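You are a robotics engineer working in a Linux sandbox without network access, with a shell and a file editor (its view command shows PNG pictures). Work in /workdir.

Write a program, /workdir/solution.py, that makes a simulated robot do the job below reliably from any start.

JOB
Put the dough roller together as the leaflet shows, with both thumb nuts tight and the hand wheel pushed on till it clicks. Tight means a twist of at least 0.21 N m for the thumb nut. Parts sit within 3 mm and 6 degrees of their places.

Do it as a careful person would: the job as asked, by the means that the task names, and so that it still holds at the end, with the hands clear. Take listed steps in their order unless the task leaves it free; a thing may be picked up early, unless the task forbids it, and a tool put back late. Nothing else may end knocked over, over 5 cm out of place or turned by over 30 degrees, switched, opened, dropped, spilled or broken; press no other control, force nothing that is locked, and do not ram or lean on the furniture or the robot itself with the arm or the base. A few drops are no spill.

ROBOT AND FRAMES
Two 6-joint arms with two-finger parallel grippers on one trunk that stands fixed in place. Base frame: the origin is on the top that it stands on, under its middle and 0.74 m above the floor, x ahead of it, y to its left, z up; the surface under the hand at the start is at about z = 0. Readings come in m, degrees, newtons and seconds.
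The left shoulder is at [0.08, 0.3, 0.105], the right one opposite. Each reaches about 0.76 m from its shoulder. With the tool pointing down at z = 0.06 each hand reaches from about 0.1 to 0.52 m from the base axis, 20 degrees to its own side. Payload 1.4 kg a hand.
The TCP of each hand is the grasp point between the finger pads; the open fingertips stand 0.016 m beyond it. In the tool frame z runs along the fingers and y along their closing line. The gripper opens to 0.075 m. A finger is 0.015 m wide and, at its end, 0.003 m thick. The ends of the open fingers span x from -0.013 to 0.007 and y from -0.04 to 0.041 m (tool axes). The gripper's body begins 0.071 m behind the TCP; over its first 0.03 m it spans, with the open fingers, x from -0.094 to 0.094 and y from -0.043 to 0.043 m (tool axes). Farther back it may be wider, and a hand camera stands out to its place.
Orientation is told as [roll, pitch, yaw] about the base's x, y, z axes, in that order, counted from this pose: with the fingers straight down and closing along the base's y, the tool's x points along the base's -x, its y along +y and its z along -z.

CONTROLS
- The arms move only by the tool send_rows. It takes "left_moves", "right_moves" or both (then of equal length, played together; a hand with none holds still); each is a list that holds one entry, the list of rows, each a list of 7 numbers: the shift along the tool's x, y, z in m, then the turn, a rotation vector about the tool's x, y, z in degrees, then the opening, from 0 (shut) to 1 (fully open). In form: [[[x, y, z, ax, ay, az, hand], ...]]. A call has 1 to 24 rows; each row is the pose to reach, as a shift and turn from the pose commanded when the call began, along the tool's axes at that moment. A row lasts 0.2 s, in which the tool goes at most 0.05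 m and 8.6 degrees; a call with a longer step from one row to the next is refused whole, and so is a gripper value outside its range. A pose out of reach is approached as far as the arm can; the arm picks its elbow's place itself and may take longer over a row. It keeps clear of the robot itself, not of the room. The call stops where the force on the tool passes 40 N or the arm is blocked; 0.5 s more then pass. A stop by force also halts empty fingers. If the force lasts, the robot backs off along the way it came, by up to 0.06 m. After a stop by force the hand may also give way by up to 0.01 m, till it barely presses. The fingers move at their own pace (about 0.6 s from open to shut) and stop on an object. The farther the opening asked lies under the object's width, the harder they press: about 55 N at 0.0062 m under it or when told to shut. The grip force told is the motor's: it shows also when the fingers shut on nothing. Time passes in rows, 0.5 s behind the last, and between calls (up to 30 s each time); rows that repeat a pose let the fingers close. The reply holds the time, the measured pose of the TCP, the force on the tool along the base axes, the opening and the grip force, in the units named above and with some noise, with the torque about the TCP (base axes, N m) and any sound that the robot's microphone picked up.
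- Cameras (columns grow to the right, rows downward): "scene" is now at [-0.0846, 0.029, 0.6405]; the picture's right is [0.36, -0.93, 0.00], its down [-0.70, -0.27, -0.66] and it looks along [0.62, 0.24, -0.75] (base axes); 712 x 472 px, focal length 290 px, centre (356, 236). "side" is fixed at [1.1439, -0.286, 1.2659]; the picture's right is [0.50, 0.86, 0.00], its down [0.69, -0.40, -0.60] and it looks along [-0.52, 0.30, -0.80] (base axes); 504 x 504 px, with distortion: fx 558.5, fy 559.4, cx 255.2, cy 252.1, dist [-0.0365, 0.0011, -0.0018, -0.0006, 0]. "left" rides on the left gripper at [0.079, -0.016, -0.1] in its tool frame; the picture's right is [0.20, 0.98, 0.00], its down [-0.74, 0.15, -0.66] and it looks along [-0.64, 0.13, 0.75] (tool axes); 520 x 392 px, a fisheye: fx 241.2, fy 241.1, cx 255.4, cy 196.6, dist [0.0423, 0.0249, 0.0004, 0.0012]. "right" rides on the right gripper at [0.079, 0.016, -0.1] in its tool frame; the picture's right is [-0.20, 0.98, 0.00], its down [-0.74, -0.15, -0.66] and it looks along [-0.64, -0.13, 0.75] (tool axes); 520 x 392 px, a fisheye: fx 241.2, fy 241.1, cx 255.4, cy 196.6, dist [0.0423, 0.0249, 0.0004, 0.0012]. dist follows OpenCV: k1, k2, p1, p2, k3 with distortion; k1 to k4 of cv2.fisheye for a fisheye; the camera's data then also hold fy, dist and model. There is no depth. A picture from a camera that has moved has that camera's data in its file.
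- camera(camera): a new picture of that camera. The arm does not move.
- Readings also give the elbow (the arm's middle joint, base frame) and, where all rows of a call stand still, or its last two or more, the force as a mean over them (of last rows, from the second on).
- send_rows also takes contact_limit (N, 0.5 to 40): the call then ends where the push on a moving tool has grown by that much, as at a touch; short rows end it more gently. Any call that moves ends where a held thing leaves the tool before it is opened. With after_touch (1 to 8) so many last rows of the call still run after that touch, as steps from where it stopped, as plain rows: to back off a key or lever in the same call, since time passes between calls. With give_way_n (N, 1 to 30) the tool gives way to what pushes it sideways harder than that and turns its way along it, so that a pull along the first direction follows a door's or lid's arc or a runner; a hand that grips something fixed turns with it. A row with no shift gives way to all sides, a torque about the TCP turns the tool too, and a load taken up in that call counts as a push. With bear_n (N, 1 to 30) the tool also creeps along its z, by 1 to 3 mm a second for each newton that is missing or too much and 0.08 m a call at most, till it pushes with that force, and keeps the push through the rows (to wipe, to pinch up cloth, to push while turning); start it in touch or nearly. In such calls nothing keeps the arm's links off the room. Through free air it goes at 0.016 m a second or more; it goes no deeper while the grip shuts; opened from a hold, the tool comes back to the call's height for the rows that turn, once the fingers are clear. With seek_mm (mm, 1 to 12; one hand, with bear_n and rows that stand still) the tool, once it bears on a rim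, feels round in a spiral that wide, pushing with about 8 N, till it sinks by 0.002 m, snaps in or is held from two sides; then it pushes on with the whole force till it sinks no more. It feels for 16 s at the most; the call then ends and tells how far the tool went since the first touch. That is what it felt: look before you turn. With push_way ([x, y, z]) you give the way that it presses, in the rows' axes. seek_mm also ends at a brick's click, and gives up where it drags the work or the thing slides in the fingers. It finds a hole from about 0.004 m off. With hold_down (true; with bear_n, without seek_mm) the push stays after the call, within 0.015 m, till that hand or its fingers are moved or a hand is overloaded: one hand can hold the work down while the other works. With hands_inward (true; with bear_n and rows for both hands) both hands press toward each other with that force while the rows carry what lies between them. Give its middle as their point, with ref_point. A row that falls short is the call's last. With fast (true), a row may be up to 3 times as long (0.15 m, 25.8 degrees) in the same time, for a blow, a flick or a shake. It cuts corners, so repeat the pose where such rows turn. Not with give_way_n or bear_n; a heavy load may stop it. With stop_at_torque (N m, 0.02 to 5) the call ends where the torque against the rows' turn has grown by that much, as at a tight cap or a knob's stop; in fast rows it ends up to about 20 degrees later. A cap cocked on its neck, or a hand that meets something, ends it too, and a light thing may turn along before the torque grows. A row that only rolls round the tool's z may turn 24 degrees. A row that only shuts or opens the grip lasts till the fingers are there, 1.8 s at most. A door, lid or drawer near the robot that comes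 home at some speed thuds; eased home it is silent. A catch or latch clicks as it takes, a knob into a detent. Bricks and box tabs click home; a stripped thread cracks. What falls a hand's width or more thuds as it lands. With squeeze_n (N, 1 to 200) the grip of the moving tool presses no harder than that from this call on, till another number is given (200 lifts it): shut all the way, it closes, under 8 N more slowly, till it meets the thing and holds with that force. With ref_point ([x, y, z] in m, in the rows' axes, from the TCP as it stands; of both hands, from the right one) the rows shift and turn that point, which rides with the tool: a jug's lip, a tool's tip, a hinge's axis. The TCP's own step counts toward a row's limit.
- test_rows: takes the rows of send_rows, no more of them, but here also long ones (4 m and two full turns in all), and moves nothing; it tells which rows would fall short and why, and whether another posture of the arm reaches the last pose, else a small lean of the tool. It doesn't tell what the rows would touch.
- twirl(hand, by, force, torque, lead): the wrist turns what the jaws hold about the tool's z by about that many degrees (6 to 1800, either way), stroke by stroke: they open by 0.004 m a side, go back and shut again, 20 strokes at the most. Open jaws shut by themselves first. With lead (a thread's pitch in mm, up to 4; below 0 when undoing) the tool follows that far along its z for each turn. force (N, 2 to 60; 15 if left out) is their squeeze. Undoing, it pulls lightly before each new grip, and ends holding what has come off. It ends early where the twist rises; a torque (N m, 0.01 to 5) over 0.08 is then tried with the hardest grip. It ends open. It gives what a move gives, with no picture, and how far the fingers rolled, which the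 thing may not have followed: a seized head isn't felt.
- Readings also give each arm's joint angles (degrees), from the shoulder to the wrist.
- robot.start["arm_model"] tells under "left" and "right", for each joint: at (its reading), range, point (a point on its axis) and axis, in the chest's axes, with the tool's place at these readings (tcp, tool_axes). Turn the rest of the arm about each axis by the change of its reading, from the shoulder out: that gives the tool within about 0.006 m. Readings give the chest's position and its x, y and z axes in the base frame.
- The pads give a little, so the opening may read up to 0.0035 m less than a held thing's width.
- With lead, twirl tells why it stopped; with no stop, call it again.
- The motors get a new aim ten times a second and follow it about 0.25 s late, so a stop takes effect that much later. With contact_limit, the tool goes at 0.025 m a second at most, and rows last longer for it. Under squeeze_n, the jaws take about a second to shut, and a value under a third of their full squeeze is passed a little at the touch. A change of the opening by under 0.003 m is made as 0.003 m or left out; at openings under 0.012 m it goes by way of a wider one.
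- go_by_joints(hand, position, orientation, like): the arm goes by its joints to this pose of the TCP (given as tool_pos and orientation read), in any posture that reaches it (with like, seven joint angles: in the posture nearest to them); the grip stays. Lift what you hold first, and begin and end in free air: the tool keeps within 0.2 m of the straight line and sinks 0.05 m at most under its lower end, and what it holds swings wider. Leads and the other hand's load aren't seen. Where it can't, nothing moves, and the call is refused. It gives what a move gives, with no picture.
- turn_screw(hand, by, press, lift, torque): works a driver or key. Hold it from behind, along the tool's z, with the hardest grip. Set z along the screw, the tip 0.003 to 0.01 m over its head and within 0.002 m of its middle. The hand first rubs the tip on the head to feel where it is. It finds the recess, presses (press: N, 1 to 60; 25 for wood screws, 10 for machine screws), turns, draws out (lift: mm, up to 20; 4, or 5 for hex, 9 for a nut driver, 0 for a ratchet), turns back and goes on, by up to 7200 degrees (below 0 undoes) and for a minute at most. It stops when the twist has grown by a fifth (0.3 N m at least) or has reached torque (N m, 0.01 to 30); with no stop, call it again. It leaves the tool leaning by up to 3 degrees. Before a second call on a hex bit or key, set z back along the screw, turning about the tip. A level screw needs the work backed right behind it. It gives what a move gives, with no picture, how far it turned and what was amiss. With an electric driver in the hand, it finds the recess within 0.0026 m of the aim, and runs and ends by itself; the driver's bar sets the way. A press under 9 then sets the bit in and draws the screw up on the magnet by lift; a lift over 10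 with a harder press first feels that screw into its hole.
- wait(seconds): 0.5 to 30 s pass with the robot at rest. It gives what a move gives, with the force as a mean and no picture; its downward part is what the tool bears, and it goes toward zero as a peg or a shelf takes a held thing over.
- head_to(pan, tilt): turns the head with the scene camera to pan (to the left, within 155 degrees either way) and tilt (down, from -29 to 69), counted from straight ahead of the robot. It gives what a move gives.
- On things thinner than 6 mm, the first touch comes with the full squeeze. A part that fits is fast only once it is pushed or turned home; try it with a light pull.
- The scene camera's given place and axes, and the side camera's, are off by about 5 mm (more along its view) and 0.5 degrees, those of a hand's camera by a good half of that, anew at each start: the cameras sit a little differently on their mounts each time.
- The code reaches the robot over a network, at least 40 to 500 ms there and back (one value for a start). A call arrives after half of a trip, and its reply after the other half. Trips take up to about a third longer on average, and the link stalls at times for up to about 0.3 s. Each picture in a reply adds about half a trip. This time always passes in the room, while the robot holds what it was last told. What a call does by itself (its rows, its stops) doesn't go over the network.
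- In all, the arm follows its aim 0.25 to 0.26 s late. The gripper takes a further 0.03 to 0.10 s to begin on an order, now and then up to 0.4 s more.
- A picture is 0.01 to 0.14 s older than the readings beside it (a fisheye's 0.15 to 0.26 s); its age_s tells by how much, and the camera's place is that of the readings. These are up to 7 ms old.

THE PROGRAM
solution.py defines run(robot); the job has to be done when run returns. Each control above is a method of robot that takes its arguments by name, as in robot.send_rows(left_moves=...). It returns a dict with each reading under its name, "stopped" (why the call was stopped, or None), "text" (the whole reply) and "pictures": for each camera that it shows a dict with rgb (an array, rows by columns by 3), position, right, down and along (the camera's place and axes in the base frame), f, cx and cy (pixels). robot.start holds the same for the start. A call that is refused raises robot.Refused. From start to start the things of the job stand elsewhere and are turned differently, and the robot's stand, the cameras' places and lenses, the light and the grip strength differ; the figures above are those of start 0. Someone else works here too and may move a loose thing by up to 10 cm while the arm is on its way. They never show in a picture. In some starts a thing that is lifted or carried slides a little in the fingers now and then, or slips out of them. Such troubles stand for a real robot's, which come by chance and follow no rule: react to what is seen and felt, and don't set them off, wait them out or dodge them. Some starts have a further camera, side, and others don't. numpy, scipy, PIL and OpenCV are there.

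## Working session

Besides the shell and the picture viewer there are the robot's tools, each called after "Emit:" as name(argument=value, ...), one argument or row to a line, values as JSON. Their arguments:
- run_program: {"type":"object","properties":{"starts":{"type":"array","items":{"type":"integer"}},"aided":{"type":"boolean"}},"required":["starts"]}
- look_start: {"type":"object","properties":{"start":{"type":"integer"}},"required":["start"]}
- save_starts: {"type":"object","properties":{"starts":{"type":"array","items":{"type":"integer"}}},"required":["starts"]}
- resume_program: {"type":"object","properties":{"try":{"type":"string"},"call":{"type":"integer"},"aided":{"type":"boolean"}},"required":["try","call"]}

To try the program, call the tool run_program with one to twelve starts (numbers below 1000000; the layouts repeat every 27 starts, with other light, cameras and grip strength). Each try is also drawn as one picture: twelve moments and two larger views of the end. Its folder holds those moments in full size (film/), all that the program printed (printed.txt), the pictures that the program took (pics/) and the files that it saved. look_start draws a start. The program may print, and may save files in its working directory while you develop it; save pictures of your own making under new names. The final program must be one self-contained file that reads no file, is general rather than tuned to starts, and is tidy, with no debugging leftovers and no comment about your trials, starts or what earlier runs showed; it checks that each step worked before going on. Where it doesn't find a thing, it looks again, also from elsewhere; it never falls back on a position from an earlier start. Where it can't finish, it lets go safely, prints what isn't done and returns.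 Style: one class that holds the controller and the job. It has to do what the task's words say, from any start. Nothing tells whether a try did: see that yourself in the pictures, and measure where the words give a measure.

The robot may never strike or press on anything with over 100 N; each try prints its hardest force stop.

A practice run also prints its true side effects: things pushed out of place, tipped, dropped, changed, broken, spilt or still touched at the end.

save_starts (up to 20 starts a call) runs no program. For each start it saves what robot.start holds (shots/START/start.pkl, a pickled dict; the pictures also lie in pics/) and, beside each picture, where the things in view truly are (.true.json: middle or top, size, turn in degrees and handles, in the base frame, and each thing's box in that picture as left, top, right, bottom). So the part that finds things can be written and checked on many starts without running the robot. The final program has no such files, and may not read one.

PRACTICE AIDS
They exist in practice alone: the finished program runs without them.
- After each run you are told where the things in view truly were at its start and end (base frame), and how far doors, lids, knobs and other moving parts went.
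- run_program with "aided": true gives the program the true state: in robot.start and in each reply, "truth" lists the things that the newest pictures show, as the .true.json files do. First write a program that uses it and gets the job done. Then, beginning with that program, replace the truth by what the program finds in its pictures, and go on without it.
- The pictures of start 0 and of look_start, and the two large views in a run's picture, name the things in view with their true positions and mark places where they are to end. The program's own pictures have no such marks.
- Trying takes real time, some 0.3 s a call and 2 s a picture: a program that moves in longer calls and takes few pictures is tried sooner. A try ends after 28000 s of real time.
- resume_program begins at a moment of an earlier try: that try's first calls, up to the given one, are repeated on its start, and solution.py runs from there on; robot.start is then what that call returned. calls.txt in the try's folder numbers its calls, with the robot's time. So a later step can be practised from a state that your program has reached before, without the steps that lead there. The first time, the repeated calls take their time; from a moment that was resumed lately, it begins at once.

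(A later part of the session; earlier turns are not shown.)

```bash
cd /workdir; cat src/g_job.py
```

```text
    # ------------------------------------------------------------ finding the parts

    def open_table(self, P, nearest=0.07):
        """Which places may hold a further loose part."""
        free = room_for(P[:, None] * [1, 1, 0] + 0.004 * Z, 0.0, self.obstacles()) > 0
        reach = np.min([norm((P - arm_base(arm.side))[:, :2], axis=1) for arm in self.arms], 0)
        for shape, T in self.fixtures:
            if shape is SHAPES["leaflet"]:
                free &= (apply(inv(T), P)[:, 0] < 0) | (np.abs(apply(inv(T), P)[:, 1]) > 0.212)
        return free & (reach > nearest) & (reach < 0.8)

    def free_places(self):
        return self.places[self.open_table(self.places, 0.18)]

    def forget(self, thing):
        self.things = [t for t in self.things if t is not thing]

    def lose(self, thing):
        """Forgets a part that may have fallen over."""
        self.forget(thing)
        self.upset.add(family_of(thing.kind))

    def missing(self, family):
        return sum(len(seats) for kind, seats in STEPS if kind in family) - sum(t.kind in family for t in self.things + self.fitted)

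    def identify(self, view, kind, T):
        """Whether this kind or its look-alike stands at a pose, and which way round. The kind is None if the view doesn't tell."""
        family, across = family_of(kind), np.linspace(-1, 1, 21)[:, None, None]
        if len(family) == 1 or abs(T[2, 2]) < 0.7:
            return kind, T
        if family == ROLLERS:
            gear = 0.021 * (np.sin(across) * X + np.cos(across) * Z) + 0.1385 * Y
            ends = [read(view, T @ turn, gear) for turn in HALF_TURN]
            dark = [end.tints[BLACK] - end.colour[:, 0].mean() / 200 if end.seen else -0.3 for end in ends]
            if abs(dark[0] - dark[1]) < 0.15:
                return None, T
            T = T @ HALF_TURN[np.argmax(dark)]
            line = read(view, T, 0.013 * across * X + np.outer([-0.144, -0.148, -0.152], Y))
        else:
            T = T if T[2, 2] > 0 else T @ FLIPS[kind]
            line = read(view, T, 0.0095 * across * X + np.outer([-0.004, 0, 0.004], Y) + 0.02 * Z)
        colour, close = line.colour / (line.colour[:, 0].mean() + 25), norm((T - view.pose)[:3, 3]) < 0.25 and family != ROLLERS
        striped = norm(np.ptp(colour, axis=0)) > 0.25 and norm(np.diff(colour, 2, axis=0), axis=1).max() > 0.08 * close
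        wanted = [kind for kind in family if kind in ROLLERS and self.missing([kind]) > 0]
        return family[1 - striped] if line.seen else wanted[0] if len(wanted) == 1 else None, T

    def beside_frame(self, view):
        view = Record(**vars(view) | {"free": view.free.copy()})
        for solid in SHAPES["frame"].solids[1:]:
            hide(view, apply(inv(view.pose) @ self.frame, solid.mid + solid.half * CORNERS), 1)
        return view

    def sightings(self, view, family, centre, radius):
        """Where a view shows parts of a family: pose, quality, and whether the part has fallen over or onto something."""
        standing = spot(self.beside_frame(view), family[0], centre, radius, len(family) * 2 + 2, self.open_table)
        found = [(f.pose, f.quality, False) for f in standing if f.quality > 0.65 and f.colour > 0.5]
        if family in self.upset:
            fallen = spot_fallen(view, family[0], centre, radius, self.obstacles(), (self.built, self.frame))
            found += [(f.pose, f.quality - 0.05, True) for f in fallen if f.quality > 0.7 and f.colour > 0.42]
            found.sort(key=lambda sighting: -sighting[1])
        return found

    def survey(self, view, centre=np.array([0.3, 0.1, 0]), radius=0.7):
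        """Adds the loose parts that this view shows and that aren't known yet."""
        for family in FAMILIES:
            if self.missing(family) <= 0:
                continue
            shape = SHAPES[family[0]]
            for T, quality, fallen in self.sightings(view, family, centre, radius):
                sight, middle = (view.pose - T)[:3, 3], apply(T, shape.centre)
                close = norm(sight) < 0.24 and unit(sight)[2] > 0.7
                others = [(SHAPES[t.kind], t.pose) for t in self.things + self.fitted if t.kind in family] if fallen else self.obstacles()
                taken = room_for(middle + (0.35 if fallen else 1) * (apply(T, shape.P[::10]) - middle), 0.0, others) < 0.002
                known = any(kind in family and norm(place - middle) < 0.025 for kind, place in self.mistaken)
                if self.missing(family) > 0 and not taken and (close or view.fisheye and quality > 0.77 or not known):
                    kind, T = self.identify(view if fallen else self.beside_frame(view), family[0], T)
                    if kind:
                        T = T if fallen else planar(*T[:2, 3], yaw_of(T)) @ RESTS[kind]
                        self.things.append(Record(kind=kind, pose=T, fallen=fallen, home=None, sure=close or not fallen and kind not in BLOCKS))

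    def find_leaflet(self, view):
        if all(shape is not SHAPES["leaflet"] for shape, _ in self.fixtures):
            for found in spot(view, "leaflet", apply(self.frame, [0.15, 0.15, 0]), 0.15, 4):
                T = inv(self.frame) @ found.pose
                if found.quality > 0.63 and abs(yaw_of(T)) < 0.25 and T[0, 3] > 0.1:
                    self.fixtures.append((SHAPES["leaflet"], found.pose))
                    return

    def find_tins(self, view):
        for T in spot_tins(view, np.arange(0.15, 0.85, 0.008), np.arange(-0.75, -0.1, 0.008)):
            if all(shape is not SHAPES["tin"] or norm((T - known)[:3, 3]) > 0.05 for shape, known in self.fixtures):
                self.fixtures.append((SHAPES["tin"], T))

    def search(self, kinds):
        """Looks about, with the head and then with the hands, till all loose parts of these kinds are known."""
        left, right = self.arms
        for pan, heading in ((-35, 145), (15, 145), (35, -80)):
            if self.missing(kinds) > 0:
                self.travel(right, rad([-130, 20, 62, 80, 0, 0]))
                self.travel(left, rad([heading, 45, 25, 80, 0, 0]))
                view = self.scene_view(self.look_round(pan, 55))
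                self.find_leaflet(view)
                self.find_tins(view)
                self.survey(view)
        for arm, heading in ((left, -40), (right, 20), (left, 45), (right, 65), (left, -85), (left, 0), (left, 85), (right, -10)):
            if self.missing(kinds) > 0:
                self.travel(arm, self.parked(arm, heading * arm.side))
                self.survey(self.look(arm))

    def overviews(self, arm, P, floor, random):
        """Random postures that keep the hand above a height, and how well each shows each of these points."""
        q = rad(random.uniform([-35, -30, 30, 20, -45, -110], [35, 50, 130, 84, 45, 110], (1200, 6)))
        q[:, 0] = np.clip(q[:, 0] + np.arctan2(*(P.mean(0) - arm_base(arm.side))[1::-1]), -2, 2)
        q = q[self.room(arm, q, FULL_OPENING, floor=-1) > MARGIN]
        q = q[self.tool(arm, q)[:, 2, 3] > floor]
        tools = self.tool(arm, q)
        far = norm((tools @ arm.mount)[:, None, :3, 3] - P, axis=-1)
        return q, ramp(np.transpose([self.outlook(arm, tools, point, None) for point in P]), 0, 0.8) * ramp(far, 0.6, 0.2)

    def hunt(self, thing):
        """Looks from above for a part that is no longer where it was, each time at what has been seen least."""
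        random, centre = np.random.default_rng(len(self.mistaken)), thing.pose[:3, 3] * [1, 1, 0]
        P = centre + random.normal(size=(50, 3)) * np.outer(np.linspace(0.01, 0.1, 50), X + Y)
        P, unseen = P + np.outer(relief(P, self.obstacles()) + 0.012, Z), np.ones(len(P))
        floor = 0.225 if norm(centre - self.frame[:3, 3]) < 0.25 else 0.11
        views = [(arm, q, seen) for arm in self.arms for q, seen in zip(*self.overviews(arm, P, floor, random))]
        for _ in range(5):
            if views and self.missing(family_of(thing.kind)) > 0:
                arm, q, seen = max(views, key=lambda view: view[2] @ unseen)
                views = [view for view in views if view[0] is not arm or norm(view[1] - q) > 0.6]
                unseen, arm.opening = unseen * (1 - 0.9 * seen), FULL_OPENING
                self.travel(arm, q)
                view = self.look(arm)
                self.sight_frame(arm, view)
                self.survey(view, centre, 0.25)

    def confirm(self, arm, thing):
        """Finds a loose part anew with a hand's camera; it may have been moved, or mistaken."""
        view, shape, level = self.look(arm), SHAPES[thing.kind], np.kron(np.eye(2), thing.pose[:3, :3].T)
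        tilt = 0.04 / shape.extent.max()
        doubt = level @ variance(7, 7, 1, tilt, tilt, 5) @ level.T + thing.fallen * leeway(shape)
        if thing.fallen:
            self.sight_frame(arm, view)
        seen = self.sight(arm, view, shape, thing.pose, doubt, 0.65 if thing.kind in BLOCKS else 0.58)
        self.forget(thing)
        if seen is None:
            self.mistaken.append((thing.kind, apply(thing.pose, shape.centre)))
            return False
        thing.pose = seen
        if not thing.sure:
            kind, T = self.identify(view, thing.kind, seen)
            if kind:
                thing.kind, thing.pose, thing.sure = kind, T, True
        self.things.append(thing)
        return True

    # ------------------------------------------------------------ planning

    def ease(self, arm, tools):
        """How well each tool pose suits the arm: 0 at best, less where it has failed, -inf if it can't be reached."""
        q = self.posture(arm, tools)
        slack = np.minimum(q - LOW, HIGH - q).min(-1)
        return np.where(slack > rad(2), -1.5 * ramp(slack, rad(11), rad(2)) ** 2 - 3 * likeness(tools, arm.failed), -np.inf)

    def merit(self, arm, tools, width, thing, grace=0.0):
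        """The same, with the room round the hand."""
        merit = self.ease(arm, tools)
        able = np.isfinite(merit)
        if able.any():
            room = self.room(arm, self.posture(arm, tools[able]), np.broadcast_to(width, able.shape)[able], thing) + grace
            merit[able] += np.where(room > -TOUCH, -2 * ramp(room, 0.01, TOUCH) ** 2 - 3 * ramp(room, TOUCH, -TOUCH), -np.inf)
        return merit

    def taking(self, arm, thing, how, T, skews=((0, 0),)):
        """For each grasp of a part that stands at T: its merit, the tool's pose in the part's frame, and the opening."""
        tips, shape, up, ways = shift(apply(how.grasps, TIP[None])[:, 0]), SHAPES[thing.kind], T[2, :3], []
        for skew, tilt in skews:
            tools = tips @ pose(rot(rad(skew) * up) @ rot(rad(tilt) * np.cross(up, how.grasps[:, :3, 1]))) @ inv(tips) @ how.grasps
            gape = np.minimum(how.width + 0.016 + 0.0004 * abs(skew), FULL_OPENING)
            merit = sum(self.merit(arm, shift(rise * Z) @ T @ tools, gape, thing) for rise in (0, HOVER)) / 2
            ways.append((merit - np.hypot(skew, 1.5 * tilt) / 15, tools, gape))
        merit, tools, gapes = map(np.array, zip(*ways))
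        best, hand = (merit.argmax(0), np.arange(len(tips))), hand_balls(arm.side, how.width + 0.016)
        clash = room_for(apply(how.grasps, hand[..., :3]), hand[..., 3], [(shape, np.eye(4))]) < 0.004
        blind = ramp(self.outlook(arm, shift(HOVER * Z) @ T @ tools[best], apply(T, tips[0, :3, 3]), thing), 0.6, -1)
        return Record(merit=np.where(clash, -np.inf, merit.max(0) - 1.5 * blind), tools=tools[best], gapes=gapes[best])

    def release(self, arm, thing, seats, grasps, width):
        """How far short of its seat a part has to be let go with these grasps, and the merit of that."""
        how = HANDLING[thing.kind]
        falls = np.arange(0, how.fall + 1e-6, 0.003)
        merit = np.array([self.merit(arm, self.frame @ shift(fall * how.way) @ seats @ grasps, width + 0.004, thing) - 25 * fall
                          for fall in falls])
        return falls[merit.argmax(0)], merit.max(0)

    def giving(self, arm, thing, seat):
        """For each grasp, the best way round to put the part in, and its merit."""
        how = HANDLING[thing.kind]
        seats = seat @ how.turns
        above = self.frame @ shift((how.above - 0.01) * how.way) @ seats[:, None] @ how.grasps
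        merit = self.ease(arm, above) - how.turn_cost[:, None]
        turn, grasp = np.nonzero(merit >= np.maximum(np.sort(merit, 0)[-min(4, len(seats))], -99))
        merit[:] = -np.inf
        if len(turn):
            merit[turn, grasp] = (self.merit(arm, above[turn, grasp], how.width[grasp], thing) - how.turn_cost[turn]
                                  + self.release(arm, thing, seats[turn], how.grasps[grasp], how.width[grasp])[1])
        stretch = max(norm((apply(self.frame, seat[:3, 3]) - arm_base(arm.side))[:2]) - 0.49, 0)
        return seats[merit.argmax(0)], merit.max(0) - how.cost - stretch * (50 if thing.kind == "nut" else 15)

    def moving(self, thing, righting):
        """A plan to lay a part down at a roomy place: as it lies, or a quarter turn nearer to upright."""
        how, lies, gives = TIPPING.get(thing.kind, HANDLING[thing.kind]), lie_of(thing), []
        if righting:
            lies = LIES[thing.kind][1:5] if thing.pose[2, 2] < -0.5 else LIES[thing.kind][0]
        P = self.free_places()
        room = room_for(P[:, None], 0.0, self.obstacles(thing), 0.12)
        for arm in self.arms:
            place = P[np.argmax(room - 0.4 * np.abs(norm(P - arm_base(arm.side), axis=1) - 0.3))]
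            stops = (shift(place) @ HEADINGS[:, None] @ lies).reshape(-1, 4, 4)
            merit = self.merit(arm, stops[:, None] @ how.grasps, how.width + 0.016, thing)
            if righting:
                merit += merit[:, how.grasps[:, 2, 2] < -0.6].max(1, keepdims=True)
            gives.append((stops[merit.argmax(0)], merit.max(0) - how.cost / 4))
        return Record(**vars(self.plan(thing, how, gives)) | {"last": False})

    def reach(self, thing):
        """The merit of the best grasp of a part."""
        how = HANDLING[thing.kind] if lie_of(thing)[2, 2] > 0.5 else TIPPING[thing.kind]
        return max((self.taking(arm, thing, how, thing.pose, how.skews).merit - how.cost / 4).max() for arm in self.arms)

    def clearing(self, thing, reach):
        """A plan to move away a neighbour that makes a part hard to reach, if there is one."""
        for other in sorted(self.things, key=lambda t: norm((t.pose - thing.pose)[:3, 3]))[1:4]:
            self.forget(other)
            gain = self.reach(thing) - max(reach, -6)
            self.things.append(other)
            if gain > 1 and other.kind not in STANDS:
                plan = self.moving(other, False)
                if plan.merit > max(reach, -6):
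                    return plan

    def stops(self, thing, lies):
        """The poses in which a part can be laid on the table in one of these ways, and the room round each."""
        stops, P = (shift(self.free_places()[:, None]) @ lies).reshape(-1, 4, 4), SHAPES[thing.kind].P
        room = room_for(apply(stops, P[::len(P) // 40]), 0.0, self.obstacles(thing), 0.04)
        return stops[room > 0.025], room[room > 0.025]

    def plan(self, thing, how, gives):
        """The best way to take a part: straight to its goal, or first to a place on the table from where it can be."""
        takes = [self.taking(arm, thing, how, thing.pose) for arm in self.arms]
        if max((take.merit - how.cost / 4).max() for take in takes) < -1.5:
            takes = [self.taking(arm, thing, how, thing.pose, how.skews) for arm in self.arms]

        def choose(merits, bonus=0.0, stop=None):
            k, n = np.unravel_index(np.argmax(merits), np.shape(merits))
            return Record(merit=np.max(merits) + bonus, arm=self.arms[k], thing=thing, grasp=how.grasps[n], width=how.width[n],
                          tool=takes[k].tools[n], gape=takes[k].gapes[n], goal=gives[k][0][n] if stop is None else stop,
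                          last=stop is None, reach=max((take.merit - how.cost / 4).max() for take in takes))

        best = choose([take.merit + give for take, (_, give) in zip(takes, gives)])
        if best.merit > max(give.max() for _, give in gives) - 1.5 or thing.kind == "wheel":
            return best
        headings = HEADINGS[:8] if how is HANDLING[thing.kind] and thing.kind in PERIODS else HEADINGS
        stops, room = self.stops(thing, headings @ lie_of(thing))

        def rated(merits):
            return np.array([[self.ease(arm, stops @ how.grasps[n]) + merit[n] for n in np.argsort(-merit)[:12]]
                             for arm, merit in zip(self.arms, merits)]).max((0, 1))

        firsts, seconds = [take.merit - how.cost / 4 for take in takes], [give for _, give in gives]
        rough = rated(firsts) + rated(seconds) + 20 * room - norm(stops[:, :3, 3] - self.frame[:3, 3] + 0.15 * X, axis=1)
        for stop in stops[np.argsort(-rough)[:12 * np.isfinite(rough).any()]]:
            there = np.array([self.taking(arm, thing, how, stop).merit for arm in self.arms])
            plan = choose(there + firsts, (there + seconds).max() - 1.5, stop)
            best = plan if plan.merit > best.merit + 0.1 else best
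        return best

    def slides(self, thing):
        """A part can be pushed by a side, and the bridge swung by an end. Gives the part's path, tool poses and the opening."""
        for face, slant in product(range(0, 360, 90), (0, 25, -25)):
            inward, way = turned(Z, [face, face + slant])[:, :3, 0]
            ray = 0.008 * Z - np.outer(np.arange(0, 0.15, 0.001), inward)
            beside = ray[np.argmax(distance(SHAPES[thing.kind], apply(inv(lie_of(thing)), ray)) > 0.017)]
            yield shift(np.outer([0.02, 0.04, 0.065], way)), holds([1e3 * beside], range(0, 360, 30), (0, 20, 40), 0, (0, 20, -20))[0], NARROW
        for end, angle in product(HALF_TURN, (-10, 10)) if thing.kind == "bridge" else ():
            pivot = end @ shift(-CHEEK / 1e3 * Y)
            yield pivot @ turned(Z, angle * np.arange(1, 4)) @ inv(pivot), end @ BRIDGE_END, 0.04

    def shoves(self, thing):
        """Ways to slide a part to a better place: merit, arm, opening, and the tool's first and last pose in the part's frame."""
        lie = lie_of(thing)
        how, ground = HANDLING[thing.kind] if lie[2, 2] > 0.5 else TIPPING[thing.kind], thing.pose @ inv(lie)

        def worth(T):
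            reach = min(norm(T[:3, 3] - arm_base(arm.side)) for arm in self.arms)
            return max(-4, *(self.taking(arm, thing, how, T).merit.max() for arm in self.arms)) - 20 * abs(reach - 0.35)

        present = worth(thing.pose)
        for path, grasps, gape in self.slides(thing):
            places = ground @ path @ lie
            if room_for(apply(places, SHAPES[thing.kind].P[::10]) + 0.008 * thing.fallen * Z, 0.0, self.obstacles(thing)).min() < 0.004:
                continue
            gain, slant = worth(places[-1]), np.abs(unit(path[-1, :2, 3])).min()
            tools = ground @ np.array([shift(HOVER * Z), np.eye(4), path[-1]])[:, None] @ grasps
            for arm in self.arms if gain > present else ():
                merit = self.merit(arm, tools, gape, thing).min(0) + 2 * (tools[1, :, :3, 2] @ -Z)
                yield merit.max() + gain - slant, arm, gape, *inv(thing.pose) @ tools[1:, merit.argmax()]
```

```bash
cd /workdir; cat src/h_work.py
```

```text
    # ------------------------------------------------------------ taking a part and putting it down

    def approach(self, arm, thing, tool):
        """Looks at a loose part once more from close by, and brings the tool to this pose in the part's frame."""
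        if not self.travel(arm, self.posture(arm, shift(HOVER * Z) @ thing.pose @ tool)) or not self.confirm(arm, thing):
            return False
        target = thing.pose @ tool
        if not np.isfinite(self.merit(arm, target[None], arm.opening, thing, 0.002)[0]):
            return False
        for height, slack in ((0.02, 8), (0, 2)):
            if self.glide(arm, shift(height * Z) @ target):
                self.trim(arm, shift(height * Z) @ target, TIP, variance(2.5, 2.5, slack, 1.5, 1.5, 2), 2)
        if norm(apply(self.tool(arm), TIP) - apply(target, TIP)) < 0.007:
            return True
        self.rise(arm, HOVER)
        return False

    def pick(self, plan):
        """Takes a part. False if the hand didn't get to it."""
        arm, thing = plan.arm, plan.thing
        arm.opening = plan.gape
        arm.failed.append(thing.pose @ plan.tool)
        if not self.approach(arm, thing, plan.tool):
            return False
        self.set_fingers(arm, 0)
        if abs(arm.width - plan.width) > GRIP_PLAY:
            self.set_fingers(arm, max(arm.width + 0.008, plan.gape))
            self.rise(arm, HOVER)
            self.lose(thing)
            return False
        if not thing.fallen:
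            if thing.kind in STANDS and thing.home is None:
                self.fixtures.append((SHAPES[STANDS[thing.kind]], thing.pose))
            thing.home = thing.pose
        thing.grip = inv(plan.grasp @ twist(gap(np.eye(4), inv(thing.pose @ plan.tool) @ self.tool(arm)) * [1, 0, 1, 0, 1, 0]))
        arm.held, thing.width = thing, plan.width
        self.rise(arm, HOVER)
        arm.failed.pop()
        return True

    def shove(self, thing, reach):
        """Slides a part that is hard to reach to a better place. False if that is harder still."""
        merit, arm, gape, start, end = max(self.shoves(thing), key=lambda way: way[0], default=[-np.inf] * 5)
        if merit <= reach - 1:
            return False
        arm.opening = gape
        arm.failed.append(thing.pose @ start)
        if self.approach(arm, thing, start):
            self.set_fingers(arm, NARROW)
            self.glide(arm, thing.pose @ end, 0.2, free=False)
            self.set_fingers(arm, gape)
            self.rise(arm, 0.06)
            self.forget(thing)
            thing.pose = thing.pose @ end @ inv(start)
        return True

    def let_go(self, arm, meant, way=Z):
        """Opens the fingers a little, turns the tool as it was meant to stand, and draws it off the part."""
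        thing, arm.held = arm.held, None
        thing.pose, thing.fallen = self.tool(arm) @ thing.grip, True
        self.relax(arm)
        self.set_fingers(arm, thing.width + 0.007)
        if norm(gap(self.tool(arm), meant)[3:]) > rad(3):
            self.glide(arm, pose(meant[:3, :3], apply(self.tool(arm), TIP) + 0.002 * way) @ shift(-TIP), free=False)
        self.rise(arm, 0.05, unit(way - meant[:3, 1] * (way @ meant[:3, 1])))

    def put_down(self, arm, place):
        """Sets the held part down at this place, or elsewhere on the table if there is none or it doesn't suit the arm."""
        thing, wanted = arm.held, [] if place is None else [place]
        places = np.array([*wanted, *self.stops(thing, HEADINGS @ lie_of(thing))[0]]).reshape(-1, 4, 4)
        merit = self.merit(arm, shift([[0 * Z], [0.04 * Z]]) @ places @ inv(thing.grip), thing.width + 0.007, thing, 0.005).min(0)
        merit[len(wanted):] -= 10 + 3 * norm((places[len(wanted):] - self.tool(arm))[:, :3, 3], axis=1)
        for place in places[np.argsort(-merit)[:min(3, np.isfinite(merit).sum())]]:
            if self.travel(arm, self.posture(arm, shift(0.03 * Z) @ place @ inv(thing.grip))):
                break
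            arm.failed.append(place @ inv(thing.grip))
        else:
            raise RuntimeError(f"the {thing.kind} couldn't be put down")
        self.sight_held(arm, self.look(arm))
        for height in (0.012, -0.008):
            self.glide(arm, shift(height * Z) @ place @ inv(thing.grip), 0.2, free=height > 0)
        self.let_go(arm, self.tool(arm))
        thing.pose, thing.fallen = shift((thing.pose - place)[:3, 3] * [1, 1, 0]) @ place, False

    # ------------------------------------------------------------ putting a part in

    def tool_at(self, arm, seat, height):
        """Where the tool is when its part is that far from a seat."""
        return self.frame @ shift(height * HANDLING[arm.held.kind].way) @ seat @ inv(arm.held.grip)

    def offset(self, kind, seat, T):
        """How far a part at T (in the frame) is from a seat along its way in, and beside that way, at its worse end."""
        how = HANDLING[kind]
        d = apply(T, how.ends) - apply(seat, how.ends)
        return (d @ how.way).max(), norm(np.cross(d, how.way), axis=1).max()

    def held_offset(self, arm, seat):
        return self.offset(arm.held.kind, seat, inv(self.frame) @ self.tool(arm) @ arm.held.grip)

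    def swung(self, arm, q, height):
        """A posture raised by the shoulder alone, which leaves all other joints where friction holds them."""
        return q + LIFT * height / (self.motion(arm, (self.tool(arm, q) @ arm.held.grip)[:3, 3], q)[2] @ LIFT)

    def locate(self, arm):
        """Finds the held part and the frame in one picture."""
        view = self.look(arm)
        self.sight_held(arm, view)
        self.sight_frame(arm, view)

    def line_up(self, arm, seat):
        """Brings the held part right before where it engages, by sight."""
        how = HANDLING[arm.held.kind]
        for _ in range(4):
            self.locate(arm)
            entry = self.posture(arm, self.tool_at(arm, seat, how.entry))
            if entry[2] < LOW[2] + 0.01 or np.abs(entry - np.clip(entry, LOW, HIGH)).max() > rad(1):
                return False
            hover = self.tool(arm, self.swung(arm, entry, 0.006)) if how.way[2] else self.tool_at(arm, seat, how.entry + 0.005)
            if self.held_offset(arm, seat)[0] > how.entry + 0.017:
                self.glide(arm, hover)
            elif not self.trim(arm, hover, arm.held.grip[:3, 3], how.tolerance):
                break
        return True

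    def wiggle(self, arm, seat, height):
        """Moves the held part round in a growing spiral, turning it to and fro, while it is pushed toward this height."""
        how, grip = HANDLING[arm.held.kind], arm.held.grip
        angle = np.linspace(0, 8 * np.pi, 41)[:, None]
        size = np.minimum(0.3 + angle / 28, (8 * np.pi - angle) / 3)
        round_about = 0.0065 * size * (np.cos(angle) * X + np.sin(angle) * np.cross(how.way, X))
        parts = shift(round_about + height * how.way) @ seat @ pose(rot(rad(1.5) * size * np.sin(0.62 * angle) * Z))
        self.follow(arm, self.posture(arm, self.frame @ parts @ inv(grip)), free=False)

    def work_in(self, arm, seat, depth):
        """Whether the held part has come this near to its seat. If it hasn't, it is wiggled."""
        how = HANDLING[arm.held.kind]
        for wiggled in (False, True):
            self.locate(arm)
            height, beside = self.held_offset(arm, seat)
            engaged = height < depth and beside < 2.5 * how.vague
            if wiggled or engaged:
                return engaged
            self.wiggle(arm, seat, min(height, how.entry) - 0.009)

    def let_down(self, arm, seat):
        """Moves the held part in with a light push. False if it doesn't go in."""
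        how = HANDLING[arm.held.kind]
        depth = how.entry - 0.014 - self.held_offset(arm, seat)[0]
        if how.way[2]:
            self.follow(arm, [self.swung(arm, arm.q, depth)], 0.15, free=False)
        else:
            self.glide(arm, shift(depth * self.frame[:3, :3] @ how.way) @ self.tool(arm), 0.15, free=False)
        if not self.work_in(arm, seat, how.entry - 0.0035):
            return False
        fall = how.loose + self.release(arm, arm.held, seat[None], inv(arm.held.grip)[None], arm.held.width)[0][0]
        if how.loose or self.held_offset(arm, seat)[0] < fall + 0.002:
            return True
        self.glide(arm, self.tool_at(arm, seat, fall if fall else -0.005), 0.2, free=False)
        return self.work_in(arm, seat, 1.3 * fall + 0.005) or self.held_offset(arm, seat)[0] < how.entry - 0.015

    def put_in(self, arm, seat):
        """Puts the held part into its seat, or else back where it came from. True if it was let go in the seat."""
        how = HANDLING[arm.held.kind]
        if self.travel(arm, self.posture(arm, self.tool_at(arm, seat, how.above))):
            for across, along in ((0, 0), (-1, 0), (1, 0), (0, 1), (0, -1)):
                if not self.line_up(arm, shift(how.vague * (across * X + along * np.cross(how.way, X))) @ seat):
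                    break
                if self.let_down(arm, seat):
                    self.let_go(arm, self.tool_at(arm, seat, 0), Z if how.way[2] else -self.tool(arm)[:3, 2])
                    self.set_fingers(arm, FULL_OPENING)
                    return True
                self.glide(arm, self.tool_at(arm, seat, how.entry + 0.008))
            self.rise(arm, 0.03, self.frame[:3, :3] @ how.way)
        arm.failed.append(self.tool_at(arm, seat, how.above - 0.01))
        self.put_down(arm, arm.held.home)
        return False

    def inspect(self, arm, thing, seat, heights, enough=0.5):
        """Seeks a part at about these heights over its seat. Gives its pose in the frame, or None."""
        view = self.look(arm)
        self.sight_frame(arm, view)
        way, others = HANDLING[thing.kind].way, self.screens(arm, view, thing.pose)
        spread = variance(*(0.8 + 2.2 * np.abs(way @ seat[:3, :3])), 2, 2, 1)
        fits = [fit(view, SHAPES[thing.kind], inv(view.pose) @ self.frame @ shift(h * way) @ seat, spread, others) for h in heights]
        found = max(fits, key=lambda f: f.quality + 0.1 * (f is fits[0]))
        enough = max(enough, showing_through(view, SHAPES[thing.kind], found.pose, (self.built, self.frame)))
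        return inv(self.frame) @ view.pose @ found.pose if found.quality > enough and found.support > 15 else None

    def check(self, arm, thing, seat, enough):
        """Whether a part is seen well enough to rest where it should. If it sticks on its way there, it is pushed home."""
        how, T = HANDLING[thing.kind], None
        seat = planar(*seat[:2, 3], yaw_of(seat), seat[2, 3]) if how.way[2] else seat
        for count in range(4):
            T = self.inspect(self.look_at(thing) if count else arm, thing, seat, np.arange(how.loose, how.entry + 0.006, 0.006), enough)
            if T is None:
                continue
            thing.pose, (height, beside) = self.frame @ T, self.offset(thing.kind, seat, T)
            if height < how.loose + 0.004 and beside < 0.004:
                thing.pose = self.frame @ shift((T - seat)[:3, 3] * [1, 1, 0]) @ seat
                self.fitted.append(thing)
                self.forget(thing)
                return True
            if count in (1, 2) and beside < 0.004:
                shape, end = SHAPES[thing.kind], max(how.ends, key=lambda end: T[:3, :3] @ end @ how.way)
                face = 0.009 if thing.kind == "wheel" else (shape.centre + shape.extent)[2]
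                self.push(thing, apply(T, 0.55 * end) + face * how.way, [8, 14])
        if T is None:
            self.forget(thing)
        return False

    # ------------------------------------------------------------ the nuts and the wheel

    def stroke(self, arm, nut):
        """The longest clockwise run of grasps round a nut that the arm can follow."""
        best, score = [], -np.inf
        for lean in range(0, 51, 5):
            grasps = holds([NUT_RIM], np.arange(270, -270, -STROKE_STEP), [lean], 0)[0]
            tools = shift([[0 * Z], [0.012 * Z]]) @ nut.pose @ grasps
            fine = (self.ease(arm, tools) > -0.3).all(0)
            if fine.any():
                fine[fine] = (self.room(arm, self.posture(arm, tools[:, fine]), 0.046, nut) > TOUCH).all(0)
            for run in np.split(np.arange(len(fine)), np.flatnonzero(np.diff(fine)) + 1):
                run = run[max(len(run) - 25, 0) // 2:][:25]
                if fine[run[0]] and len(run) - lean / 8 > score:
                    best, score = grasps[run], len(run) - lean / 8
        return best

    def tighten(self, arm, path):
        """Turns a nut in small steps with the full grip, till it resists enough. Gives the twist that it took."""
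        self.set_fingers(arm, 0)
        twists = []
        for before, q in zip(path, path[1:]):
            self.play(arm, [self.rest(arm, q) + np.clip((q - before) / rad(0.05), -1, 1) * PLAY] * 2)
            twists.append(self.reply[arm.name + "_torque"][2] - WRIST_DRAG)
            if min(twists[-2:]) > TWIST or self.blocked:
                break
        return max(twists)

    def screw(self, nut, seat):
        """Runs a nut down stroke by stroke, with a light grip that slips once it is seated, and then tightens it."""
        self.begin_afresh()
        nut.pose = self.frame @ seat
        arm, grasps = max(((arm, self.stroke(arm, nut)) for arm in self.arms),
                          key=lambda way: len(way[1]) - 100 * norm((nut.pose[:3, 3] - arm_base(way[0].side))[:2]))
        if len(grasps) < 4:
            raise RuntimeError("there is no room to turn a nut")
        height, arm.opening = HANDLING["nut"].loose, 0.048
        self.travel(arm, self.posture(arm, nut.pose @ shift(0.04 * Z) @ grasps[0]))
        self.sight_frame(arm, self.look(arm))
        self.glide(arm, self.frame @ seat @ shift(height * Z) @ grasps[0])
        for count in range(20 + 600 // len(grasps)):
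            T = self.inspect(arm, nut, seat, height + np.array([0, -0.002, 0.002]))
            before, height = height, height - 0.0003 if T is None else (T - seat)[2, 3]
            stud = self.frame @ seat @ shift((height - 0.001) * Z)
            self.trim(arm, stud @ grasps[0], TIP, variance(2, 2, 2.5, 2, 2, 5), 1)
            if height < 0.002 and before - height < 1e-5 * len(grasps) or height < -0.002:
                tools = stud @ turned(Z, np.arange(0, -STROKE_STEP * min(len(grasps) - 1, 8), -1.5)) @ grasps[0]
                twist = self.tighten(arm, self.posture(arm, tools))
            else:
                self.set_fingers(arm, 0.029)
                self.follow(arm, self.posture(arm, stud @ grasps[::-2][::-1]), free=False, relax=False)
                twist = 0
            self.relax(arm)
            self.set_fingers(arm, 0.048)
            if twist > TWIST:
                self.rise(arm, 0.05)
                return
            path = self.posture(arm, stud @ grasps[::2])
            self.follow(arm, path[np.abs(path - arm.q).max(1).argmin()::-1])
        raise RuntimeError("a nut didn't get tight")

    def press(self, arm, force):
        """Pushes with the fingertips for a moment, by laying the aim beyond them."""
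        bend = self.bend(arm, arm.q, force, apply(self.tool(arm), TIP))
        self.play(arm, [self.rest(arm, arm.q) + bend + np.clip(bend, -0.7 * PLAY, 0.7 * PLAY)] * 4, 0.3)
        self.play(arm, [self.rest(arm, arm.q)] * 2, 0.5)

    def push(self, thing, point, forces):
        """Pushes a part along its way in, with the fingertips on either side of a point (in the frame), till it clicks."""
        way, slants = HANDLING[thing.kind].way, range(-40, 41, 10)
        R = rot(np.cross(Z, way) * np.pi / 2) @ Rotation.from_euler("XYZ", list(product(slants, slants, range(0, 360, 30))), True).as_matrix() @ DOWN
        tools = pose(R, point - R @ [0.001, 0, 0.016])
        merit = [np.minimum(self.merit(arm, self.frame @ shift(0.004 * way) @ tools, 0.022, None), self.merit(arm, self.frame @ shift(0.05 * way) @ tools, 0.022, None))
                 - 30 * (1 + R[:, :, 2] @ way) for arm in self.arms]
        if not np.isfinite(np.max(merit)):
            return
        k, n = np.unravel_index(np.argmax(merit), np.shape(merit))
        arm, (away, near, nearer, beyond) = self.arms[k], self.frame @ shift(np.outer([0.05, 0.03, 0.02, -0.005], way)) @ tools[n]
        arm.opening = 0.022
        arm.failed.append(beyond)
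        if self.travel(arm, self.posture(arm, away)):
            for tool in (near, nearer):
                self.sight_frame(arm, self.look(arm))
                self.glide(arm, tool)
                self.trim(arm, tool, TIP, variance(*(1.5 + 1.5 * np.abs(way)), 3, 3, 3))
            self.glide(arm, beyond, 0.15, free=False)
            for force in forces:
                if not self.snapped:
                    self.press(arm, -force * self.frame[:3, :3] @ way)
            self.rise(arm, 0.05, self.frame[:3, :3] @ way)

    def push_on(self, wheel, seat):
        """Pushes the wheel along its shaft till it clicks."""
        for _ in range(6):
            if not self.snapped:
                self.push(wheel, seat[:3, 3] - 0.009 * Y, range(8, 37, 4))
        if not self.snapped:
            raise RuntimeError("the wheel didn't click")

    # ------------------------------------------------------------ the job

    def find_frame(self, picture):
        view = self.scene_view(picture)
        for found in spot(view, "frame", np.array([0.38, 0.12]), 0.25, 2)[:1]:
            if found.quality > 0.65:
                self.frame = planar(*found.pose[:2, 3], wrap(yaw_of(found.pose), np.pi))
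                self.fixtures = [(SHAPES["frame"], self.frame), (SHAPES["mast"], np.eye(4))]

    def get_ready(self):
        """Finds the frame, learns where the hands' cameras sit, and seeks the parts."""
        pictures = self.robot.start["pictures"]
        self.find_frame(pictures["scene"])
        for pan in (0, 40, -30):
            if self.frame is None:
                self.find_frame(self.look_round(pan, 50))
        if self.frame is None:
            raise RuntimeError("the roller's frame wasn't found")
        for arm in self.arms:
            arm.mount = find_mount(view_of(pictures[arm.name]), arm.side, arm.width)
            self.sight_frame(arm, self.hand_view(arm, pictures[arm.name]))
            self.anchor(arm)
            self.follow(arm, self.route(arm, self.parked(arm, np.degrees(arm.q[0]) * arm.side)), pause=1)
        self.search([kind for kind, _ in STEPS])
        on_table = [T[:2, 3] for shape, T in self.obstacles() if shape is not SHAPES["tin"]] + [arm_base(side)[:2] for side in (1, -1)]
        self.places = PLACES[Delaunay(on_table).find_simplex(PLACES[:, :2]) >= 0]

    def on_frame(self, thing):
        return thing.fallen and (np.abs((inv(self.frame) @ thing.pose)[:2, 3]) < [0.14, 0.18]).all()

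    def loose(self, kind):
        """The loose parts that will do as this kind, each in that kind's frame; those that lie best come first."""
        things = [t for t in self.things if t.kind == kind or {t.kind, kind} == set(BUSHES)]
        for thing in things:
            if thing.kind != kind or kind in ("block", "plate") and thing.pose[2, 2] < -0.5:
                thing.kind, thing.pose = kind, thing.pose @ FLIPS[kind]
        ranks = [round(t.pose[2, 2] - 0.3) + 3 * self.on_frame(t) for t in things]
        return [thing for thing, rank in zip(things, ranks) if rank == max(ranks)]

    def candidates(self, kind):
        """The parts to choose from. They are sought if none is known, and looked at from close by if in doubt."""
        searches = 0
        for _ in range(20):
            things = self.loose(kind)
            upright = bool(things) and things[0].pose[2, 2] > 0.8
            doubtful = [t for t in (things if upright else self.things) if t.kind == kind and not t.sure]
            if doubtful:
                if not self.confirm(self.look_at(doubtful[0]), doubtful[0]):
                    self.hunt(doubtful[0])
            elif not upright and self.missing(family_of(kind)) > 0 and searches < 3:
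                self.search(family_of(kind))
                searches += 1
                if searches == 2:
                    self.upset.add(family_of(kind))
                    self.mistaken = []
            else:
                break
        if not self.loose(kind):
            raise RuntimeError(f"no {kind} was found")
        return self.loose(kind)

    def choose(self, kind, seat):
        """The best next move toward getting a part into a seat."""
        things = self.candidates(kind)
        if things[0].pose[2, 2] > 0.8 or kind not in BLOCKS:
            gives = [self.giving(arm, things[0], seat) for arm in self.arms]
            plans = [self.plan(thing, HANDLING[kind], gives) for thing in things]
        else:
            plans = [self.moving(thing, True) for thing in things]
        plan = max(plans, key=lambda plan: (plan.merit, plan.reach))
        return plan.reach < -2.5 and self.clearing(plan.thing, plan.reach) or plan

    def carry_out(self, plan):
        """True if the plan's part is in its seat afterwards."""
        arm, thing, up = plan.arm, plan.thing, plan.thing.pose[2, :3]
        hard = plan.reach < (-2.5 if thing.kind in ("plate", "bridge") else -4.5)
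        if hard and thing.kind not in STANDS and thing.pose[2, 3] < 0.05 and self.shove(thing, plan.reach):
            return False
        if not np.isfinite(plan.merit):
            raise RuntimeError(f"the {thing.kind} can't be reached")
        if not self.pick(plan):
            return False
        if plan.last:
            return self.put_in(arm, plan.goal) and self.check(arm, thing, plan.goal, 0.55)
        self.put_down(arm, plan.goal)
        thing.sure = thing.pose[2, :3] @ up > 0.9
        return False

    def begin_afresh(self):
        self.snapped = False
        for arm in self.arms:
            arm.failed, arm.looked = [], []

    def recover(self, lost, seat):
        """Seeks a part that was lost. Gives it if it has fallen into its seat."""
        place = self.frame @ seat
        self.hunt(lost)
        if self.missing(family_of(lost.kind)) > 0 and norm((lost.pose - place)[:2, 3]) < 0.05:
            lost.pose, lost.fallen = place, True
            self.things.append(lost)
        for thing in self.loose(lost.kind):
            if norm((thing.pose - place)[:2, 3]) < 0.006 and thing.pose[2, 2] > 0.95 and self.check(self.look_at(thing), thing, seat, 0.65):
                return thing

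    def fit_part(self, kind, seat):
        """Gets a part of this kind into a seat, trying anew after whatever goes amiss."""
        self.begin_afresh()
        for _ in range(20):
            plan, known = self.choose(kind, seat), len(self.things)
            try:
                if self.carry_out(plan):
                    return plan.thing
            except InterruptedError:
                self.rise(plan.arm, 0.02)
            thing = len(self.things) < known and self.recover(plan.thing, seat)
            if thing:
                return thing
        raise RuntimeError(f"the {kind} couldn't be put in")

    def withdraw(self):
        """Puts back what is still held, and takes the hands clear."""
        troubles = InterruptedError, RuntimeError, self.robot.Refused
        for arm in sorted(self.arms, key=lambda arm: not arm.held):
            with suppress(*troubles):
                if arm.held:
                    self.put_down(arm, arm.held.home)
            with suppress(*troubles):
                self.travel(arm, self.parked(arm))

    def work(self):
        undone = [(kind, seat) for kind, seats in STEPS for seat in seats]
        try:
            self.get_ready()
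            while undone:
                kind, seat = undone[0]
                thing = self.fit_part(kind, seat)
                if kind == "nut":
                    self.screw(thing, seat)
                elif kind == "wheel":
                    self.push_on(thing, seat)
                self.built = joined(self.built, SHAPES[kind], (inv(self.frame) @ thing.pose)[:3, 3])
                undone.pop(0)
        except (RuntimeError, self.robot.Refused) as trouble:
            print(f"Stopped: {trouble}. Not done: {', '.join(kind for kind, _ in undone)}.")
        if self.frame is not None:
            self.withdraw()


def run(robot):
    Assembler(robot).work()
```

```bash
cd /workdir; cat tmp/z5.py; time python3 tmp/z11.py 106 87 76 104
```

```text
exec(open('/workdir/dev/drops.py').read())
np.set_printoptions(precision=1)
names={id(s):k for k,s in SHAPES.items()}
def err_at(run,call,name):
    e=None
    for l in open(f'runs/{run}/log.txt'):
        if int(l.split()[0])>call: break
        if f'sight {name}' in l: e=np.array(re.sub(r'[\[\]]',' ',l.split(' err ')[1]).split(),float)
    return np.r_[rad(e[:6]),e[6:11]/1e3,rad(e[11:])]
def at(run,call):
    fs=[f for f in sorted(glob.glob(f'/workdir/runs/{run}/s[0-9]*.pkl')) if int(f.split('/')[-1][1:5])<=call]
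    A,x=state(fs[-1]);D=[d for d in pickle.load(open(f'runs/{run}/data.pkl','rb')) if d[0]<=call];d=D[-1];arm=A.arms[d[1]<0]
    arm.q=d[5];arm.aim=d[6];arm.error=err_at(run,call,arm.name)
    if arm.held and d[3] is not None: arm.held.grip=d[3]
    return A,arm,d,x
if __name__=='__main__':
 for a in sys.argv[1:]:
    run,call=a.split(':');call=int(call);A,arm,d,x=at(run,call);B=A.balls(arm,arm.q,.016)
    r={}
    for s,T in A.obstacles():
        dd=distance(s,apply(inv(T),B[:,:3]))-B[:,3]
        if dd.min()<.02: r[names[id(s)]+'#%d'%dd.argmin()]=round(dd.min()*1e3)
    T=inv(A.frame)@A.tool(arm);W=T@arm.held.grip
    print(a,arm.name,'q',np.degrees(arm.q).round(),'lag',np.degrees(arm.aim-arm.q-A.sag(arm,arm.q)),'F',d[7],d[8],'\n    tcp',T[:3,3]*1e3,'z',T[:3,2].round(2)*10,'wheel',W[:3,3]*1e3,'tip in wheel',apply(inv(arm.held.grip),TIP)*1e3,r)
032_start54   l 0.66 n 213  new q 0.78 n 220 shift [5.1 0.9 0.1] old err [-4.6  1.2] new err [-0.1  0.4]
032_start55   r 0.72 n 243  new q 0.84 n 235 shift [-3.4 -3.8  0. ] old err [-3.1  0.3] new err [ 1.3 -0.4]
032_start57   r 0.73 n 249  new q 0.87 n 245 shift [ 2.5  0.7 -0.4] old err [-1.1  0.1] new err [-0.3 -0.2]
032_start58   r 0.78 n 250  new q 0.90 n 254 shift [-2.4  0.8 -0.2] old err [-0.1  0.1] new err [ 0.9 -0.3]
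032_start59   l 0.78 n 215  new q 0.86 n 203 shift [ 4.8 -6.   0.5] old err [-0.  -0.1] new err [ 0.7 -0.3]
032_start61   r 0.73 n 244  new q 0.84 n 236 shift [-4.2 -5.  -0. ] old err [-3.4 -0.3] new err [ 1.1 -1. ]
032_start62   r 0.79 n 247  new q 0.78 n 216 shift [ 5.9  1.8 -0.3] old err [-0.1 -0.5] new err [ 1. -1.]
032_start66   l 0.60 n 198  new q 0.79 n 185 shift [-0.2  3.  -0.1] old err [-1.5  0.8] new err [-0.6  0.4]
032_start67   r 0.87 n 275  new q 0.86 n 243 shift [1.3 2.  0. ] old err [ 0.8 -0.5] new err [ 1.6 -0.8]
032_start68   l 0.85 n 136  new q 0.90 n 204 shift [ 4.  -2.4  0.5] old err [0.5 0.8] new err [0.8 0.8]
033_start60   r 0.82 n 261  new q 0.83 n 234 shift [2.3 3.4 0.3] old err [0.2 0.1] new err [ 1.1 -0.2]
033_start63   r 0.68 n 254  new q 0.80 n 248 shift [-0.8  2.   0.1] old err [ 1.6 -0.6] new err [ 0.7 -0.6]
033_start64   r 0.71 n 224  new q 0.80 n 230 shift [10.9 -9.2  0.7] old err [-11.5  -0.2] new err [-0.5 -1.1]
033_start65   l 0.80 n 132  new q 0.83 n 230 shift [-9.  -1.5  1. ] old err [-0.1  0.7] new err [-2.7  0.7]
033_start69   r 0.79 n 262  new q 0.84 n 227 shift [ 2.8 -0.6 -0.1] old err [0.5 0.2] new err [ 1.3 -0. ]
033_start70   r 0.71 n 258  new q 0.78 n 240 shift [-4.2 -1.2 -0. ] old err [ 0.5 -0.7] new err [ 1.  -0.9]
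033_start71   r 0.82 n 251  new q 0.83 n 228 shift [ 3.6  2.2 -0.2] old err [ 0.2 -0.4] new err [-2.8 -0.2]
033_start72   r 0.71 n 255  new q 0.82 n 250 shift [ 3.7 -5.2 -0. ] old err [ 0.4 -1.5] new err [ 1.  -1.7]
033_start74   r 0.69 n 232  new q 0.82 n 222 shift [-0.8 -9.7  0.8] old err [ 1.2 -1.3] new err [ 2.1 -1.6]
033_start75   r 0.65 n 231  new q 0.79 n 241 shift [18.  -1.1 -1.1] old err [-1.   0.4] new err [-0.   0.1]
033_start76   r 0.85 n 242  new q 0.86 n 207 shift [-13.7   6.3   0.3] old err [ 2. -0.] new err [-7.6  1.2]
033_start77   l 0.76 n 123  new q 0.81 n 190 shift [-1.8 -0.9  0.4] old err [-2.8  0.9] new err [-2.3  0.8]
037_start104  l 0.61 n 194  new q 0.75 n 223 shift [-5.1  5.7  0.3] old err [0. 0.] new err [ 0.4 -0.1]
037_start106  r 0.80 n 133  new q 0.86 n 243 shift [-10.7   1.6   0.1] old err [-14.1  -2.7] new err [-11.4   1.4]
037_start107  r 0.75 n 262  new q 0.85 n 250 shift [ 0.  -2.4 -0.1] old err [2.4 1.2] new err [2.6 1.1]
037_start115  r 0.80 n 250  new q 0.84 n 234 shift [3.4 2.9 0. ] old err [-0.1 -0.3] new err [ 0.8 -0.6]
037_start134  r 0.73 n 257  new q 0.84 n 247 shift [ 1.2 -1.7 -0.2] old err [ 1.3 -0.4] new err [ 1.1 -0.4]
037_start87   r 0.78 n 222  new q 0.76 n 220 shift [-11.    3.7   0.5] old err [-6.5  1.8] new err [-10.7   2. ]
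037_start89   r 0.70 n 252  new q 0.81 n 234 shift [ 0.6 -5.5 -0.4] old err [ 0.1 -0.6] new err [ 0.7 -0.8]
037_start91   r 0.72 n 254  new q 0.84 n 238 shift [ 5.   0.8 -0.3] old err [-1.8 -0.1] new err [-0.8 -0.4]
037_start94   r 0.65 n 228  new q 0.83 n 245 shift [-2.  -0.5  0.1] old err [ 5.1 -1.1] new err [ 1.5 -0.8]
037_start96   r 0.65 n 236  new q 0.82 n 251 shift [ 5.  -4.9 -0.2] old err [-0.2 -0.8] new err [-0.  -0.9]
037_start98   r 0.80 n 213  new q 0.77 n 213 shift [ 4.9  1.  -0.3] old err [-0.9  0.6] new err [-0.1  0.3]
real	0m10.657s
user	0m10.484s
sys	0m0.383s
```

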